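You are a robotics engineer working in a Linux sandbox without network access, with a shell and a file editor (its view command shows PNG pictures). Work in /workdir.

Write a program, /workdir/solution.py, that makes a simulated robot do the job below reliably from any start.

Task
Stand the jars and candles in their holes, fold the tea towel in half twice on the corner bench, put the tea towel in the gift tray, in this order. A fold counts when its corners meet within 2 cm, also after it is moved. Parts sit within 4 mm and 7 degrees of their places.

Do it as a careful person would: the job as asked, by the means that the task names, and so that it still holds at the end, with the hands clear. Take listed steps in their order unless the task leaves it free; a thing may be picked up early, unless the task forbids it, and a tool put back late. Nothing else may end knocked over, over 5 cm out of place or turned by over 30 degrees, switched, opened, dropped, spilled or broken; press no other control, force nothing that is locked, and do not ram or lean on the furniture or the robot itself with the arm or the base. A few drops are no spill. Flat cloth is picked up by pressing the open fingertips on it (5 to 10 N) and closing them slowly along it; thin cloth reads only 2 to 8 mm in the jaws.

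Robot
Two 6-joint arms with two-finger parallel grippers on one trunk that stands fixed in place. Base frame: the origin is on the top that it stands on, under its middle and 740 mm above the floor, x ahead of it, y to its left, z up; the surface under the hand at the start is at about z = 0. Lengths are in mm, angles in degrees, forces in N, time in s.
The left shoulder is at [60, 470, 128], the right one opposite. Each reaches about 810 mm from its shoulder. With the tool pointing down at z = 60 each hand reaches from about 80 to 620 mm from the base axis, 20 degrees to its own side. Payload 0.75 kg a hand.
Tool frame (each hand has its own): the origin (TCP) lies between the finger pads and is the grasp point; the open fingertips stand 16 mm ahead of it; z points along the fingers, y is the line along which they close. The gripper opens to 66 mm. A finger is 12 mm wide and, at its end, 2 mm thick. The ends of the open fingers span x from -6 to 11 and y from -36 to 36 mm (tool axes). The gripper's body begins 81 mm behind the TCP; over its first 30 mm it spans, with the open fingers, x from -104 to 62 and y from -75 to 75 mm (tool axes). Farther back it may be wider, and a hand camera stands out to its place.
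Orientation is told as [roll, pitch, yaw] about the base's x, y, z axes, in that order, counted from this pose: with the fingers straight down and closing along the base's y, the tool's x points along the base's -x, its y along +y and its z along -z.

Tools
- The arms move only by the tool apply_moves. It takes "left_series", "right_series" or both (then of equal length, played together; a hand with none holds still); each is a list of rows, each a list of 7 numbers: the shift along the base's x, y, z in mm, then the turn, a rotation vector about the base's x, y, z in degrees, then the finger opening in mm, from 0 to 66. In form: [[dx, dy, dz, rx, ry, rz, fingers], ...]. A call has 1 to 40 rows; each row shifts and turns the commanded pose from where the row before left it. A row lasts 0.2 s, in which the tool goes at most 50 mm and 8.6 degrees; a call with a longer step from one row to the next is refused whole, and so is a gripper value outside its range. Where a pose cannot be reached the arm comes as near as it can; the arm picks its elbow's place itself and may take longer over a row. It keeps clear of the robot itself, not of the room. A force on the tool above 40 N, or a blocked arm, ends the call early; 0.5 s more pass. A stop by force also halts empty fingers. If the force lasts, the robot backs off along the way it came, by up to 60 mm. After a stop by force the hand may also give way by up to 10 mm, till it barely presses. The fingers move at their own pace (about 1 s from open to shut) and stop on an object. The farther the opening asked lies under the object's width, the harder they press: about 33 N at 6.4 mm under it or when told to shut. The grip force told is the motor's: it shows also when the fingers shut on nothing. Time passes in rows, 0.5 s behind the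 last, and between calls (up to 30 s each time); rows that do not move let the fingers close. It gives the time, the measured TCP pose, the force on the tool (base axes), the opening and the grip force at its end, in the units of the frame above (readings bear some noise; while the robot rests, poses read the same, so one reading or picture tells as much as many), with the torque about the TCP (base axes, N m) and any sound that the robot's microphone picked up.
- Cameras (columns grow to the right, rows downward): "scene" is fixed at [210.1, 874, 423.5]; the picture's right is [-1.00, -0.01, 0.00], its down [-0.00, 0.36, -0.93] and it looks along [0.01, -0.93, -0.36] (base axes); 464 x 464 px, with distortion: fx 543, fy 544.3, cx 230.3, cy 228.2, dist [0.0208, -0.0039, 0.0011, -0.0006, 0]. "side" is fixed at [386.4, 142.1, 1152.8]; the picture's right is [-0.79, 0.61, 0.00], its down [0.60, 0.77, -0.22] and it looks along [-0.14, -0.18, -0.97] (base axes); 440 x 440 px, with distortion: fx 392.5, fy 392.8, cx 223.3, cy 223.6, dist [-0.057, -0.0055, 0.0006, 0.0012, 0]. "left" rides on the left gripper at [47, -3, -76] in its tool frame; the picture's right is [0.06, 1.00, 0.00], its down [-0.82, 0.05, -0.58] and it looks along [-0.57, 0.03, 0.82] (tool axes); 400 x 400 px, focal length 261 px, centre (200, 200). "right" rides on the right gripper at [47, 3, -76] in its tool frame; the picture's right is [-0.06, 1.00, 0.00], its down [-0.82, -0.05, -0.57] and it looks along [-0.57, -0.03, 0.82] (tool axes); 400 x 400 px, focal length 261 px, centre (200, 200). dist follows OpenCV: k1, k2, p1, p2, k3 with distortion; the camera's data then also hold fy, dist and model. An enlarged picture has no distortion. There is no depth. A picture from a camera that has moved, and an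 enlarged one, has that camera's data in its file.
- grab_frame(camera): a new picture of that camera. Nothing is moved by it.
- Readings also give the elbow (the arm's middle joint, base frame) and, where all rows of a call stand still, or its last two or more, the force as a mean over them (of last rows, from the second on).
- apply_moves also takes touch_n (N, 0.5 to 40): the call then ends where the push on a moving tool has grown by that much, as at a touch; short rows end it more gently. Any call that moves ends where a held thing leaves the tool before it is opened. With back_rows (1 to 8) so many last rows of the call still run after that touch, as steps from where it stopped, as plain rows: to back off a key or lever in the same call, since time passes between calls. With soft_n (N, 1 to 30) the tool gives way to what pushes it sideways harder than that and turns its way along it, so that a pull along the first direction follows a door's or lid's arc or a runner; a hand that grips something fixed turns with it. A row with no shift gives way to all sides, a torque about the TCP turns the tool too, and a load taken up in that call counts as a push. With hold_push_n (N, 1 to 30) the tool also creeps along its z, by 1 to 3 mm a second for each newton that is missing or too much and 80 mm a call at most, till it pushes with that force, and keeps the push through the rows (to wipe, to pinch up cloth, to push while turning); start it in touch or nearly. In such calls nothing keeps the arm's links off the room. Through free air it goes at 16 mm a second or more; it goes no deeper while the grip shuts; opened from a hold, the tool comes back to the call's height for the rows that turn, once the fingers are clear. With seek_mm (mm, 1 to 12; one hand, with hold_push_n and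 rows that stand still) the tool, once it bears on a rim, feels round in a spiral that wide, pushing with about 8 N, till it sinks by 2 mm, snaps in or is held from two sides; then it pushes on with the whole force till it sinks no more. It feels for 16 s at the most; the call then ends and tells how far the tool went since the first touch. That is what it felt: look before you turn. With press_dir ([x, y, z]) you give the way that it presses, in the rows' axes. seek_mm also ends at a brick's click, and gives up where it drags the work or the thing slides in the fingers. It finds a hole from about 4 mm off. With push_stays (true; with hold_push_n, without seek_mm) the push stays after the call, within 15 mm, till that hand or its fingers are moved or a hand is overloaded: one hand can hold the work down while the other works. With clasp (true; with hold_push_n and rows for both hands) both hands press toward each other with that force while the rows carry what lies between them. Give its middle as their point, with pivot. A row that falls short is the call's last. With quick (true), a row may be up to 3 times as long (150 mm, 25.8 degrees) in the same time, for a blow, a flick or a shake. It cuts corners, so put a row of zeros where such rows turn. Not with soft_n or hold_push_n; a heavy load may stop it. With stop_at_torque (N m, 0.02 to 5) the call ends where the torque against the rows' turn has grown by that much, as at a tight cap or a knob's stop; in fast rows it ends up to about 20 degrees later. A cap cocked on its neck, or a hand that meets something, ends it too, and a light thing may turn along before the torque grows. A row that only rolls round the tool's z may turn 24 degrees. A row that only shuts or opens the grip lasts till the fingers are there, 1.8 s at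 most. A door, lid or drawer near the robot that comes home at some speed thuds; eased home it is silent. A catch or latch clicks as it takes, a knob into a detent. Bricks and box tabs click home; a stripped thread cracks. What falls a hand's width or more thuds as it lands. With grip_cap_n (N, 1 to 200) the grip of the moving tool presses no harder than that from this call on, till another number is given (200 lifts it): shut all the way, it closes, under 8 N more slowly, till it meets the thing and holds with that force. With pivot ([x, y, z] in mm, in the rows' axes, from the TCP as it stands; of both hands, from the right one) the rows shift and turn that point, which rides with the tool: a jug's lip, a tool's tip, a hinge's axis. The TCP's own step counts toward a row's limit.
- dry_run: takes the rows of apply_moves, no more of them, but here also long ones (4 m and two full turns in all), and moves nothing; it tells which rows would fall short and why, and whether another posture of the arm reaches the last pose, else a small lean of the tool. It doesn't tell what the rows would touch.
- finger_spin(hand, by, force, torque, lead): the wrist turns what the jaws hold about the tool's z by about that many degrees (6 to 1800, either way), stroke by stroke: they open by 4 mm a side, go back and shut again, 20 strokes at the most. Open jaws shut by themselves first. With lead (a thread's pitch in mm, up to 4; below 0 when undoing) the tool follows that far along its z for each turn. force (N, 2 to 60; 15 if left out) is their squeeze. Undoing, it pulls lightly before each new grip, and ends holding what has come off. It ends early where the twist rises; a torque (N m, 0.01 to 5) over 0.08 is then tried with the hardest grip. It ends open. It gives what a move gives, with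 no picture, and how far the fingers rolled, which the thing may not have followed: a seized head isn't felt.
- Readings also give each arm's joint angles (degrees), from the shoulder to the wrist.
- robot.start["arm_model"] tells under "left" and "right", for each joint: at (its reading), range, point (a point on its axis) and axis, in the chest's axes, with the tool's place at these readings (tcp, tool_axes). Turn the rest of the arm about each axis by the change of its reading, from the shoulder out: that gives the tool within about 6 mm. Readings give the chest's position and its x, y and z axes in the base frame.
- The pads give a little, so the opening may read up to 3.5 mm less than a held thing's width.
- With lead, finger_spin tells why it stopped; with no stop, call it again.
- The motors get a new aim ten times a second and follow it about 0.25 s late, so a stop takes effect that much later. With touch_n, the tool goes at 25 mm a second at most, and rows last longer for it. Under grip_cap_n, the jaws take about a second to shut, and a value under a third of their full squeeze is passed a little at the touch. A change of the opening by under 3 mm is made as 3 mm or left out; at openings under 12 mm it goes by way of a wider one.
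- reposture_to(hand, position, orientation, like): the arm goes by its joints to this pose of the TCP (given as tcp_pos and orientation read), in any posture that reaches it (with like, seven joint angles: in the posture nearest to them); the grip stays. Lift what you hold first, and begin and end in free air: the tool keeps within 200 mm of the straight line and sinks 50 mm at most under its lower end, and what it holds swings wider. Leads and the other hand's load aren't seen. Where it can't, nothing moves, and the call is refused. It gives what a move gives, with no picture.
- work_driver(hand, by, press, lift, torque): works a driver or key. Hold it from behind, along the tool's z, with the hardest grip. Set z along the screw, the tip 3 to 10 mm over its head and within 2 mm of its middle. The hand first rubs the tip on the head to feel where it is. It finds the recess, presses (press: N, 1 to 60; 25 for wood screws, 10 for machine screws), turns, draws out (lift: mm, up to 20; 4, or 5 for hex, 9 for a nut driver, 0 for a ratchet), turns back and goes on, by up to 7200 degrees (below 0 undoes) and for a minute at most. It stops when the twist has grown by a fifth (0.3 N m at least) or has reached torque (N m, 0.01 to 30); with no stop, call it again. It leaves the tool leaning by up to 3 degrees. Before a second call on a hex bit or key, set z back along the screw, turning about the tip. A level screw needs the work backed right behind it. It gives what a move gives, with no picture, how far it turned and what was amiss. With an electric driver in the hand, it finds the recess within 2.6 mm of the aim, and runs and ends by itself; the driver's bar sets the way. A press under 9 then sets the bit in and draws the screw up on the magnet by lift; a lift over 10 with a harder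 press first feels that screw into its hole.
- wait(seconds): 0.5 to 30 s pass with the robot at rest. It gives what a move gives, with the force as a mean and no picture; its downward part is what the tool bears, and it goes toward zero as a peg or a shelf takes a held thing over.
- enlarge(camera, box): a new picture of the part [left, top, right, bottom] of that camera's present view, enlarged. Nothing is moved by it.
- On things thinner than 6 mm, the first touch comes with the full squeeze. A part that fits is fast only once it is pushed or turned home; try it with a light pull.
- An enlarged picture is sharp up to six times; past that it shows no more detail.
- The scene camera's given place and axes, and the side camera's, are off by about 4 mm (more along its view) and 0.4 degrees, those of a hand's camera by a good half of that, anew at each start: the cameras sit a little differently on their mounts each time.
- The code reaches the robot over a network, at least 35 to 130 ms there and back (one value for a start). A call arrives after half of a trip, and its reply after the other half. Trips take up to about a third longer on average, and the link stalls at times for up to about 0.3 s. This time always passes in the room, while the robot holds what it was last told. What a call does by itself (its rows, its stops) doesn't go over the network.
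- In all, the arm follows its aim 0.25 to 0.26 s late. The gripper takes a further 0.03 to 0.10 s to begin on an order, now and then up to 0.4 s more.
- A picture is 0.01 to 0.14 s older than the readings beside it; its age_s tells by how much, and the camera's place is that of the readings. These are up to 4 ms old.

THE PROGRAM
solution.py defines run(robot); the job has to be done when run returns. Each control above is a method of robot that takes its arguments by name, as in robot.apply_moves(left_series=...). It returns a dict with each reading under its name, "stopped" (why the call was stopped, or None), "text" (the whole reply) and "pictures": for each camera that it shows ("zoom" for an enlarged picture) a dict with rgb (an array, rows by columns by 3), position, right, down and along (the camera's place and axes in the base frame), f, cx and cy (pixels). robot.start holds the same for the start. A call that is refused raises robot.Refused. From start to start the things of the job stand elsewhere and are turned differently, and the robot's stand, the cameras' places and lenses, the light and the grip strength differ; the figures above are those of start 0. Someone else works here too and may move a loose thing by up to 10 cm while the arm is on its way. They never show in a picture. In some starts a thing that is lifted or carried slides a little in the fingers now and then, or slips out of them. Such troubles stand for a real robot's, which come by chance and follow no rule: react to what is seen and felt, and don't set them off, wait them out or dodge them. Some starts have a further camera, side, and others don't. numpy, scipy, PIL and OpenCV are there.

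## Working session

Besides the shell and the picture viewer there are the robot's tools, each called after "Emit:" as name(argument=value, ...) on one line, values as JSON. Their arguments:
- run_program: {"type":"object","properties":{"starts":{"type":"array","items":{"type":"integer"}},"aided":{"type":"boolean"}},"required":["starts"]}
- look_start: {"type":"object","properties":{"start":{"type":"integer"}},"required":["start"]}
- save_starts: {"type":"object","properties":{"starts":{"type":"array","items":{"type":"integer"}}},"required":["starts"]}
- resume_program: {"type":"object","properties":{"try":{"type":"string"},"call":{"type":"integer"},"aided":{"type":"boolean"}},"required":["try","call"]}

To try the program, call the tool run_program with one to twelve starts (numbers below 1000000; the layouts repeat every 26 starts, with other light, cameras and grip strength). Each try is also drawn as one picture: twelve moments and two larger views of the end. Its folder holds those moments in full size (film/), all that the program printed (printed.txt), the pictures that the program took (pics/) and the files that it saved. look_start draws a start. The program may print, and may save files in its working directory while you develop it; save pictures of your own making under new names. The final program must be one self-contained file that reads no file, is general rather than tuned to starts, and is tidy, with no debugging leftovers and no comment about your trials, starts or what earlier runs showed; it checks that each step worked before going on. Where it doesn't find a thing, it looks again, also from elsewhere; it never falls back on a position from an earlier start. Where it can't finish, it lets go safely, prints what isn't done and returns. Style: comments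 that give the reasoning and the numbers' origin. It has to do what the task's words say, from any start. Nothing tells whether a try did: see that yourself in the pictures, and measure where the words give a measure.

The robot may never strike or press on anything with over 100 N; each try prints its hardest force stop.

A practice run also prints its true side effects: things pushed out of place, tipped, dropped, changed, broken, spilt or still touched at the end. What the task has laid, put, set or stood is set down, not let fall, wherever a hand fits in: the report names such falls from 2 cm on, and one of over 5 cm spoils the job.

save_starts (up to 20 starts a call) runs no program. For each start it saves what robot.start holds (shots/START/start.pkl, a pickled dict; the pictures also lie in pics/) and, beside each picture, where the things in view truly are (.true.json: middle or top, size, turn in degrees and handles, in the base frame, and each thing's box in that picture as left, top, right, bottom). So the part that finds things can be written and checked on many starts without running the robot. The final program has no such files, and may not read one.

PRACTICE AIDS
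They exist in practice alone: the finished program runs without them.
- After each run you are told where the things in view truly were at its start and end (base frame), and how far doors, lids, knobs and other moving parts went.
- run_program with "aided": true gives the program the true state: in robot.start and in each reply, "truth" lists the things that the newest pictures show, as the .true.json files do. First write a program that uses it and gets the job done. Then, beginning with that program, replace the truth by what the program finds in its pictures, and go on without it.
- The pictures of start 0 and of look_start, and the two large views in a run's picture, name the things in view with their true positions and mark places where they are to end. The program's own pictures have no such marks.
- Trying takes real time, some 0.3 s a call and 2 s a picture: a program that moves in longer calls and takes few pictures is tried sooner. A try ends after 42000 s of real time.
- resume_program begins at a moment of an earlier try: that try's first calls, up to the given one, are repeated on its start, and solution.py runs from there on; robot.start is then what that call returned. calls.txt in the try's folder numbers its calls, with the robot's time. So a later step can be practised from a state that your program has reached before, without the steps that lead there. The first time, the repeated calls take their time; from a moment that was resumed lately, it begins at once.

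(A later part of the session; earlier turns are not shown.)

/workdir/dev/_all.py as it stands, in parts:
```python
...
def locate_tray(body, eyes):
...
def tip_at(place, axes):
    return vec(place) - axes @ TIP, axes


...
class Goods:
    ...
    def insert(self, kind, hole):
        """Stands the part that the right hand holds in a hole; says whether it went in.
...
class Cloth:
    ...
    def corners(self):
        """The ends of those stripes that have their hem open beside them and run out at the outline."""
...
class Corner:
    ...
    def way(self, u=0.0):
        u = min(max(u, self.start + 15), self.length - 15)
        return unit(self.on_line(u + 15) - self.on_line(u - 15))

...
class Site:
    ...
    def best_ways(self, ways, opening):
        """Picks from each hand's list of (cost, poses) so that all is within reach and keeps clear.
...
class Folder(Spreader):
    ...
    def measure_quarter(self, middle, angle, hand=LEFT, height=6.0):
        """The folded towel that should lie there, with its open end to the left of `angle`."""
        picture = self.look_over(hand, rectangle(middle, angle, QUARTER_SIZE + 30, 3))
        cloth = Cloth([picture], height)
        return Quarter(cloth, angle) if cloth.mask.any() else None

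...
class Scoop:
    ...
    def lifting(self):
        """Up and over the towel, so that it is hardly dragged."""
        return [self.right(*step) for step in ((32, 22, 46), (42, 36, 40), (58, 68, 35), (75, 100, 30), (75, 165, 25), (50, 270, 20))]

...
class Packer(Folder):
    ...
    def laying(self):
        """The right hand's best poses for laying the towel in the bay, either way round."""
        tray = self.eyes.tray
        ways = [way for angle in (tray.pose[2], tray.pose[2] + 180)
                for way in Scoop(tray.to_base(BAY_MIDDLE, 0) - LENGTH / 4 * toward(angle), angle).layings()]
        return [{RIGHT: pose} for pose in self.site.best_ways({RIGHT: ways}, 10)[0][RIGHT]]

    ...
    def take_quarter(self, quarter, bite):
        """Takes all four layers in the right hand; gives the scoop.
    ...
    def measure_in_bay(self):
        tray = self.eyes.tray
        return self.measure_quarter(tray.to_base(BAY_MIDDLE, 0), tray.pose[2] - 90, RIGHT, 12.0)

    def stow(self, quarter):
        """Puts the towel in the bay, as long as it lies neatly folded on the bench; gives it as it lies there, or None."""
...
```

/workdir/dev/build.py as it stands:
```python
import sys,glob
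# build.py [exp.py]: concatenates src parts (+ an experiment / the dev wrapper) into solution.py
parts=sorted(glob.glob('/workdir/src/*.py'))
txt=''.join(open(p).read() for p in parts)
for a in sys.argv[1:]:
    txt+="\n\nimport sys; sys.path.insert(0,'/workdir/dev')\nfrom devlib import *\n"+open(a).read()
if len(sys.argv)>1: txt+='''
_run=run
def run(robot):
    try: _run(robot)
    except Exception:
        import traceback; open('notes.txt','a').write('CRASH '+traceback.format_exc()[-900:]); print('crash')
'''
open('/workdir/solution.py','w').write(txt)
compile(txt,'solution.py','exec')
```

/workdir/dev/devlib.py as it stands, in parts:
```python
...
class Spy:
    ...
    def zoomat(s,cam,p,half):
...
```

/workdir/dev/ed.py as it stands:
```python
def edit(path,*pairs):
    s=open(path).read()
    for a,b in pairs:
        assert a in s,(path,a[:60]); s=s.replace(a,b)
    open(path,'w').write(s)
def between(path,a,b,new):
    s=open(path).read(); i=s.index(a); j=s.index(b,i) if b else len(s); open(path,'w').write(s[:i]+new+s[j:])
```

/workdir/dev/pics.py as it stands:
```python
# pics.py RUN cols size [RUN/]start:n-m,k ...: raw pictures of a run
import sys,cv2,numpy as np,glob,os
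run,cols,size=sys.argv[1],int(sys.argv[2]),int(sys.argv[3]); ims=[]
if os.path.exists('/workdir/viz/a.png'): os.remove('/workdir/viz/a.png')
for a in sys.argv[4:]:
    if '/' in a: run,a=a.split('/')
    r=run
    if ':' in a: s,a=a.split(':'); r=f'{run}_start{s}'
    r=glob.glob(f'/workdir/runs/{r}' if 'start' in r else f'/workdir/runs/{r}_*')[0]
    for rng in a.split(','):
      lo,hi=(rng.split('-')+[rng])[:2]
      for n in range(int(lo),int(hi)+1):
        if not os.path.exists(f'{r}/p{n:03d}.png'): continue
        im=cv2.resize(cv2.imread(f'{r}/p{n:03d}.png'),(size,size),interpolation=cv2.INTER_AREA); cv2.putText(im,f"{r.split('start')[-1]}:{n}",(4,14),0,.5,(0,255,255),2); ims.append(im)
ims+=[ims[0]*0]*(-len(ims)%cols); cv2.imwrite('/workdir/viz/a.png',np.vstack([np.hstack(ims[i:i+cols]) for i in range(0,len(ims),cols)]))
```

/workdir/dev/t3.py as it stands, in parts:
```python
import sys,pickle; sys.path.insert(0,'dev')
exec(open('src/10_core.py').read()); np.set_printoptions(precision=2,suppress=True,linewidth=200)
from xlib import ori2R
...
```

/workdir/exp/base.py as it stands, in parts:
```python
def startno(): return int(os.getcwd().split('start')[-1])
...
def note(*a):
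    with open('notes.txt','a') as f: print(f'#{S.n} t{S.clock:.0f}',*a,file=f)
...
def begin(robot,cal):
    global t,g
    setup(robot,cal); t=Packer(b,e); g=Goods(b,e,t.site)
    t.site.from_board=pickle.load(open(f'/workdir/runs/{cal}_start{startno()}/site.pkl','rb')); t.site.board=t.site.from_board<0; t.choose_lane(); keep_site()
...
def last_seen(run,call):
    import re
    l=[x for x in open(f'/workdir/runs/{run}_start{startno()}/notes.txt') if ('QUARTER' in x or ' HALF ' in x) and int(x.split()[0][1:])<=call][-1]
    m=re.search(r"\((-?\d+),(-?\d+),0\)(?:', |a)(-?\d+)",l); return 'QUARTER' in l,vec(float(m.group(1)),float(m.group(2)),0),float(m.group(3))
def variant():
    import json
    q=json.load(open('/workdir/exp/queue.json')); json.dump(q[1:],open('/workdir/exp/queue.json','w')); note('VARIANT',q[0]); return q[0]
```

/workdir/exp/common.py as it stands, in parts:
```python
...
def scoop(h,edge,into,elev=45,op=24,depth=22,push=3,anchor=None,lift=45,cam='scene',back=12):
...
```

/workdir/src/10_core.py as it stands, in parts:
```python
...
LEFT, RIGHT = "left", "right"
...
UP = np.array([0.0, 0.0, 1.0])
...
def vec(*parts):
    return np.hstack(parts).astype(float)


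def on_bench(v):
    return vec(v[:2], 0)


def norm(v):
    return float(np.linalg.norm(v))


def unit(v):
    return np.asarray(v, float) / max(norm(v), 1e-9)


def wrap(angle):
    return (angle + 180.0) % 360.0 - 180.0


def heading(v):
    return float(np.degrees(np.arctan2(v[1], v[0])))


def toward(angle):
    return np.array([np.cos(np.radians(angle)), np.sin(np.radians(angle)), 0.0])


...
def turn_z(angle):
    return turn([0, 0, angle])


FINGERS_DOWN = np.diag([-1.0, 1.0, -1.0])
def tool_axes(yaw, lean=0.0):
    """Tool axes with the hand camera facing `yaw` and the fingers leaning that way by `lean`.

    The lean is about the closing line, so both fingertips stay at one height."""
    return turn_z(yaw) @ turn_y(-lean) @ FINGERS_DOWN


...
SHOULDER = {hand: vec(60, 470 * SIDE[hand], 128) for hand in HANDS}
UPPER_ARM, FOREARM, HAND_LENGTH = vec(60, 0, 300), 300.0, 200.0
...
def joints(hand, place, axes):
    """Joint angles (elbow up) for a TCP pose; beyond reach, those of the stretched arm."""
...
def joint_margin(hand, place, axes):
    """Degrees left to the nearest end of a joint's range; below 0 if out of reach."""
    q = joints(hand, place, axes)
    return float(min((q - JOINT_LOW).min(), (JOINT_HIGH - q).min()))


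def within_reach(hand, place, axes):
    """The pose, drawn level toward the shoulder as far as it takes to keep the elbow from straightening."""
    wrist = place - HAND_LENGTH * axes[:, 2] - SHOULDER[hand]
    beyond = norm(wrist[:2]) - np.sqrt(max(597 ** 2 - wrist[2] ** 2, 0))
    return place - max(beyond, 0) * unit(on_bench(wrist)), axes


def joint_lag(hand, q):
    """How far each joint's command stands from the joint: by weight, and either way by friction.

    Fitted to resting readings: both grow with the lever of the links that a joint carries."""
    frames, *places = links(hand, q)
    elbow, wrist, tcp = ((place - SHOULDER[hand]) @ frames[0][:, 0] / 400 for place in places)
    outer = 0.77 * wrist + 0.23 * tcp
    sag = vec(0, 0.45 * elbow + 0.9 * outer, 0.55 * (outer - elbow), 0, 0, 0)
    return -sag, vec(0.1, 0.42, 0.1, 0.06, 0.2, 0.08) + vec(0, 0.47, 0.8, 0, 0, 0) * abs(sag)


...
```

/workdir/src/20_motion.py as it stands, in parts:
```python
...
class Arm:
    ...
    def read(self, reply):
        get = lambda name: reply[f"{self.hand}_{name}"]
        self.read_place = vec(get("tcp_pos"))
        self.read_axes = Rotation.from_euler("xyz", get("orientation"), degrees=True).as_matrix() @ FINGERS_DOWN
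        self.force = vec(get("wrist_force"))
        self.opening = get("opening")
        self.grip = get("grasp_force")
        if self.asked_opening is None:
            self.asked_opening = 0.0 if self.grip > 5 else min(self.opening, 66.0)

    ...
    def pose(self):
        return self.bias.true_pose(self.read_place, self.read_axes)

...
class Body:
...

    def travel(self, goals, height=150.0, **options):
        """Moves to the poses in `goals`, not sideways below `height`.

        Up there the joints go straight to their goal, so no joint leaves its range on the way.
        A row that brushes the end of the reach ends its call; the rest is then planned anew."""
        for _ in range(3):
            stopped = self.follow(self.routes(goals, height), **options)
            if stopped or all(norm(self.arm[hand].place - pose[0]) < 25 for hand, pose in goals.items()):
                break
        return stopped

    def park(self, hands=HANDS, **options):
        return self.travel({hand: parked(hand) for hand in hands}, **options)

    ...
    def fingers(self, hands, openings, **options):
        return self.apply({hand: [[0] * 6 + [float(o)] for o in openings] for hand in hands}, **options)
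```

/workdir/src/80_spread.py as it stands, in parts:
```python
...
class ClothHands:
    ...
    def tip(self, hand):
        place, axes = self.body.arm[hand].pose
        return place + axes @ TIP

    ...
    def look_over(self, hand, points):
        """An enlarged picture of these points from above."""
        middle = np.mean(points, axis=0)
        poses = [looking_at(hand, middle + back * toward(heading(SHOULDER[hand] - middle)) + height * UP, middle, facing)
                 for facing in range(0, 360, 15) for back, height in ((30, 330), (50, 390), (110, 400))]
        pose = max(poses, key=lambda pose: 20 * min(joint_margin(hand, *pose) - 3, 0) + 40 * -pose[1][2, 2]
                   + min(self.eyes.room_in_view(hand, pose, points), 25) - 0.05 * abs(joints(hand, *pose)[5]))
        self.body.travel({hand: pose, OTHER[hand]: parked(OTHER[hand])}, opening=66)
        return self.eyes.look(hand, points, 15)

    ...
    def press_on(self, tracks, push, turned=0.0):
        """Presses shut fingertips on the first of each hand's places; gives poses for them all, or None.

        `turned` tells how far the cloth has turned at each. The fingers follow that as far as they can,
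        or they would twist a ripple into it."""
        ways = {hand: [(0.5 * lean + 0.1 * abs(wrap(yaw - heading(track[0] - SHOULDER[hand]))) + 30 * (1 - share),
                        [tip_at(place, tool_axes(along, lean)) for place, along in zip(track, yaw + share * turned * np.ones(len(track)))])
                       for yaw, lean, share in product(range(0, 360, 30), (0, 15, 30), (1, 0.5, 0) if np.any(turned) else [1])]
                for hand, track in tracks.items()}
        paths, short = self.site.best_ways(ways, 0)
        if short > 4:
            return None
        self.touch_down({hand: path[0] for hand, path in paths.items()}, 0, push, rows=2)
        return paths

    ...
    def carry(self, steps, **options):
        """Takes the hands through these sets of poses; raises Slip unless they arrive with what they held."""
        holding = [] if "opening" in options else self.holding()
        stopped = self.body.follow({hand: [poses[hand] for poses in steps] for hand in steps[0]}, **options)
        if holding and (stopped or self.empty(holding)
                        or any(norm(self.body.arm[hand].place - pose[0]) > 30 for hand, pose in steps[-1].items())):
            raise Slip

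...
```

```bash
cd /workdir && python3 - <<'EOF'
import sys; sys.path.insert(0,'dev')
from ed import *
edit('src/20_motion.py',
("""        self.force = vec(get("wrist_force"))
""","""        self.force = vec(get("wrist_force"))
        # The elbow is straight at a reading of 11 degrees.
        self.turned_over = get("joint angles")[3] < 11
"""),
("""    def travel(self, goals, height=150.0, **options):
""","""    def right_elbow(self, hand):
        \"\"\"Brings back an elbow that has turned over at full stretch, which no row can do.\"\"\"
        arm = self.arm[hand]
        place, axes = within_reach(hand, arm.read_place + 30 * UP, arm.read_axes)
        arm.read(self.robot.reposture_to(
            hand=hand, position=place.tolist(), like=np.insert(joints(hand, place, axes), 2, 0).tolist(),
            orientation=Rotation.from_matrix(axes @ FINGERS_DOWN).as_euler("xyz", degrees=True).tolist()))
        arm.play = np.zeros(6)

    def travel(self, goals, height=150.0, **options):
"""),
("""            if stopped or all(norm(self.arm[hand].place - pose[0]) < 25 for hand, pose in goals.items()):
                break
""","""            if stuck := [hand for hand in goals if self.arm[hand].turned_over and self.arm[hand].place[2] > 80]:
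                for hand in stuck:
                    self.right_elbow(hand)
            elif stopped or all(norm(self.arm[hand].place - pose[0]) < 25 for hand, pose in goals.items()):
                break
"""))
edit('src/20_motion.py',("def right_elbow","def restore_elbow"),("self.right_elbow(hand)","self.restore_elbow(hand)"))
edit('src/80_spread.py',
("""        pose = max(poses, key=lambda pose: 20 * min(joint_margin(hand, *pose) - 3, 0) + 40 * -pose[1][2, 2]
                   + min(""","""        pose = max(poses, key=lambda pose: 20 * min(joint_margin(hand, *pose) - 3, 0) - 2 * overreach(hand, *pose)
                   + 40 * -pose[1][2, 2] + min("""),
("""        ways = {hand: [(0.5 * lean + 0.1 * abs(wrap(yaw - heading(track[0] - SHOULDER[hand]))) + 30 * (1 - share),
                        [tip_at(place, tool_axes(along, lean)) for place, along in zip(track, yaw + share * turned * np.ones(len(track)))])
                       for yaw, lean, share in product(range(0, 360, 30), (0, 15, 30), (1, 0.5, 0) if np.any(turned) else [1])]
                for hand, track in tracks.items()}
        paths, short = self.site.best_ways(ways, 0)
""","""        def way(hand, yaw, lean, share):
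            track = tracks[hand]
            poses = [tip_at(place, tool_axes(along, lean)) for place, along in zip(track, yaw + share * turned * np.ones(len(track)))]
            return (0.5 * lean + 0.1 * abs(wrap(yaw - heading(track[0] - SHOULDER[hand]))) + 30 * (1 - share)
                    + max(overreach(hand, *pose) for pose in poses)), poses

        choices = list(product(range(0, 360, 30), (0, 15, 30), (1, 0.5, 0) if np.any(turned) else [1]))
        paths, short = self.site.best_ways({hand: [way(hand, *choice) for choice in choices] for hand in tracks}, 0)
"""))
between('src/10_core.py','def within_reach','def joint_lag','''def overreach(hand, place, axes):
    """How far the wrist has to come level toward the shoulder for the elbow to be safely bent, 9 mm short of straight."""
    wrist = place - HAND_LENGTH * axes[:, 2] - SHOULDER[hand]
    return max(norm(wrist[:2]) - np.sqrt(max(597 ** 2 - wrist[2] ** 2, 0)), 0)


def within_reach(hand, place, axes):
    """The pose, drawn in by its overreach."""
    return place - overreach(hand, place, axes) * unit(on_bench(place - HAND_LENGTH * axes[:, 2] - SHOULDER[hand])), axes


''')
EOF
sed -n '/^def overreach/,/^def joint_lag/p' src/10_core.py; grep -n "def look_over" -A 11 src/80_spread.py
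cat > exp/e13.py <<'EOF'
RUN='154'; CALL={89:473,91:453,95:448,96:553,93:444,90:439,94:458}
def frame_line(ang):
    C=S.corners(); M=turn_z(-ang); p=t.tip(RIGHT)
    return ' '.join('(%d,%d,%d)'%tuple(M@(c-p)) for c in C)
def run(robot):
    begin(robot,RUN); t.has_hung=True
    _,m,a=last_seen(RUN,CALL[startno()])
    if startno()==93:
        b.park([LEFT]); note('parked',L.place,L.turned_over); t.stow(t.measure_quarter(m,a)); note('END'); return
    q=t.measure_quarter(m,a); locate_tray(b,e); steps=t.laying(); scoop=t.take_quarter(q,26)
    def snap(ang,tag):
        p=t.tip(RIGHT); S.zoomat('scene',p-[0,0,min(p[2]/2,100)]+(60*toward(ang) if p[2]<150 else 0),150); note(tag,S.np,short(p),frame_line(ang))
    snap(scoop.angle,'held')
    L_=scoop.lifting()
    for k in ((0,3),(3,5),(5,6)): t.carry(L_[k[0]:k[1]],speed=100); snap(scoop.angle,'lift')
    b.travel(steps[0],speed=140,rest=4); ang=heading(steps[1][RIGHT][0]-steps[-2][RIGHT][0]); snap(ang,'over')
    for k in range(1,len(steps)-1): t.carry([steps[k]],speed=90); snap(ang,'lay')
    b.fingers([RIGHT],[24]); snap(ang,'open'); t.carry(steps[-1:],speed=60); snap(ang,'off'); t.measure_in_bay(); note('END')
EOF
python3 dev/build.py exp/base.py exp/e13.py
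```

```text
def overreach(hand, place, axes):
    """How far the wrist has to come level toward the shoulder for the elbow to be safely bent, 9 mm short of straight."""
    wrist = place - HAND_LENGTH * axes[:, 2] - SHOULDER[hand]
    return max(norm(wrist[:2]) - np.sqrt(max(597 ** 2 - wrist[2] ** 2, 0)), 0)


def within_reach(hand, place, axes):
    """The pose, drawn in by its overreach."""
    return place - overreach(hand, place, axes) * unit(on_bench(place - HAND_LENGTH * axes[:, 2] - SHOULDER[hand])), axes


def joint_lag(hand, q):
55:    def look_over(self, hand, points):
56-        """An enlarged picture of these points from above."""
57-        middle = np.mean(points, axis=0)
58-        poses = [looking_at(hand, middle + back * toward(heading(SHOULDER[hand] - middle)) + height * UP, middle, facing)
59-                 for facing in range(0, 360, 15) for back, height in ((30, 330), (50, 390), (110, 400))]
60-        pose = max(poses, key=lambda pose: 20 * min(joint_margin(hand, *pose) - 3, 0) - 2 * overreach(hand, *pose)
61-                   + 40 * -pose[1][2, 2] + min(self.eyes.room_in_view(hand, pose, points), 25) - 0.05 * abs(joints(hand, *pose)[5]))
62-        self.body.travel({hand: pose, OTHER[hand]: parked(OTHER[hand])}, opening=66)
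63-        return self.eyes.look(hand, points, 15)
64-
65-    def view(self, hand):
66-        return Cloth([self.eyes.look(hand)], 3.0)
```

Emit:
resume_program(try="154_start91", call=453, aided=true)

```text
start 91: the program ran to its end; ended at 862 s after 61 calls; force stops 0; side effects: none; picture: runs/155_start91/film.png
truly, at the start (base frame, mm): gift tray middle [319.0, -244.0, 12.0], turned -154.0 degrees; jam jar middle [245.0, 356.0, 33.0], turned -87.0 degrees; jam jar middle [319.0, 360.0, 33.0], turned -87.0 degrees; jam jar middle [393.0, 365.0, 33.0], turned -87.0 degrees; beeswax candle middle [283.0, 295.0, 41.0], turned -66.0 degrees; beeswax candle middle [323.0, 293.0, 41.0], turned -87.0 degrees; beeswax candle middle [417.0, 278.0, 41.0], turned 5.0 degrees; tea towel middle [395.0, -15.0, 25.0], its own corners [[420.0, 90.0, 2.0], [337.0, -25.0, 2.0], [377.0, -139.0, 11.0], [476.0, 23.0, 1.0]], 24% lying open; corner bench top [300.0, -22.0, 0.0], turned -90.0 degrees; gift tray top [293.0, -193.0, 6.0], turned -154.0 degrees; plywood goods board middle [321.0, 328.0, 5.0], turned -87.0 degrees
truly, at the end (base frame, mm): gift tray middle [373.0, -341.0, 12.0], turned -152.0 degrees; jam jar middle [497.0, -414.0, 33.0], turned 147.0 degrees; jam jar middle [364.0, -484.0, 33.0], turned -165.0 degrees; jam jar middle [431.0, -449.0, 33.0], turned 133.0 degrees; beeswax candle middle [402.0, -396.0, 41.0], turned 112.0 degrees; beeswax candle middle [336.0, -431.0, 41.0], turned 107.0 degrees; beeswax candle middle [469.0, -361.0, 41.0], turned -156.0 degrees; tea towel middle [350.0, -287.0, 10.0], its own corners [[238.0, -273.0, 7.0], [237.0, -276.0, 9.0], [237.0, -274.0, 12.0], [237.0, -286.0, 12.0]],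 27% lying open; corner bench top [300.0, -22.0, 0.0], turned -90.0 degrees; gift tray top [346.0, -290.0, 6.0], turned -152.0 degrees; plywood goods board middle [321.0, 328.0, 5.0], turned -87.0 degrees; green t-shirt middle [378.0, 510.0, 35.0], its own corners (two of the hem, then the upper outer ends) [[281.0, 489.0, 2.0], [371.0, 475.0, 1.0], [450.0, 439.0, 1.0], [344.0, 608.0, 1.0]], the middle of its top edge [476.0, 549.0, 8.0], 22% lying open
```

Emit:
resume_program(try="154_start93", call=444, aided=true)

```text
start 93: the program ran to its end; ended at 892 s after 39 calls; force stops 0; side effects: none; picture: runs/156_start93/film.png
truly, at the start (base frame, mm): gift tray middle [385.0, -462.0, 12.0], turned -112.0 degrees; jam jar middle [306.0, 294.0, 33.0], turned -90.0 degrees; jam jar middle [388.0, 305.0, 33.0], turned 83.0 degrees; jam jar middle [420.0, 224.0, 33.0], turned 87.0 degrees; beeswax candle middle [482.0, 265.0, 41.0], turned -106.0 degrees; beeswax candle middle [368.0, 247.0, 41.0], turned 40.0 degrees; beeswax candle middle [466.0, 350.0, 35.0], turned -143.0 degrees; tea towel middle [417.0, -98.0, 22.0], its own corners [[440.0, 14.0, 2.0], [373.0, -111.0, 1.0], [432.0, -214.0, 1.0], [514.0, -32.0, 1.0]], 22% lying open; corner bench top [350.0, -72.0, 0.0], turned -90.0 degrees; gift tray top [332.0, -441.0, 6.0], turned -112.0 degrees; plywood goods board middle [380.0, 262.0, 5.0], turned -90.0 degrees
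truly, at the end (base frame, mm): gift tray middle [386.0, -461.0, 12.0], turned -112.0 degrees; jam jar middle [527.0, -439.0, 33.0], turned 155.0 degrees; jam jar middle [470.0, -578.0, 33.0], turned 16.0 degrees; jam jar middle [499.0, -507.0, 33.0], turned -82.0 degrees; beeswax candle middle [443.0, -485.0, 41.0], turned 107.0 degrees; beeswax candle middle [414.0, -555.0, 41.0], turned -85.0 degrees; beeswax candle middle [472.0, -416.0, 41.0], turned 89.0 degrees; tea towel middle [331.0, -439.0, 10.0], its own corners [[237.0, -496.0, 7.0], [234.0, -500.0, 8.0], [234.0, -495.0, 14.0], [241.0, -506.0, 14.0]], 27% lying open; corner bench top [350.0, -72.0, 0.0], turned -90.0 degrees; gift tray top [333.0, -440.0, 6.0], turned -112.0 degrees; plywood goods board middle [380.0, 262.0, 5.0], turned -90.0 degrees; green t-shirt middle [428.0, 460.0, 35.0], its own corners (two of the hem, then the upper outer ends) [[331.0, 439.0, 2.0], [421.0, 425.0, 1.0], [500.0, 389.0, 1.0], [394.0, 558.0, 1.0]], the middle of its top edge [526.0, 499.0, 8.0], 22% lying open
```

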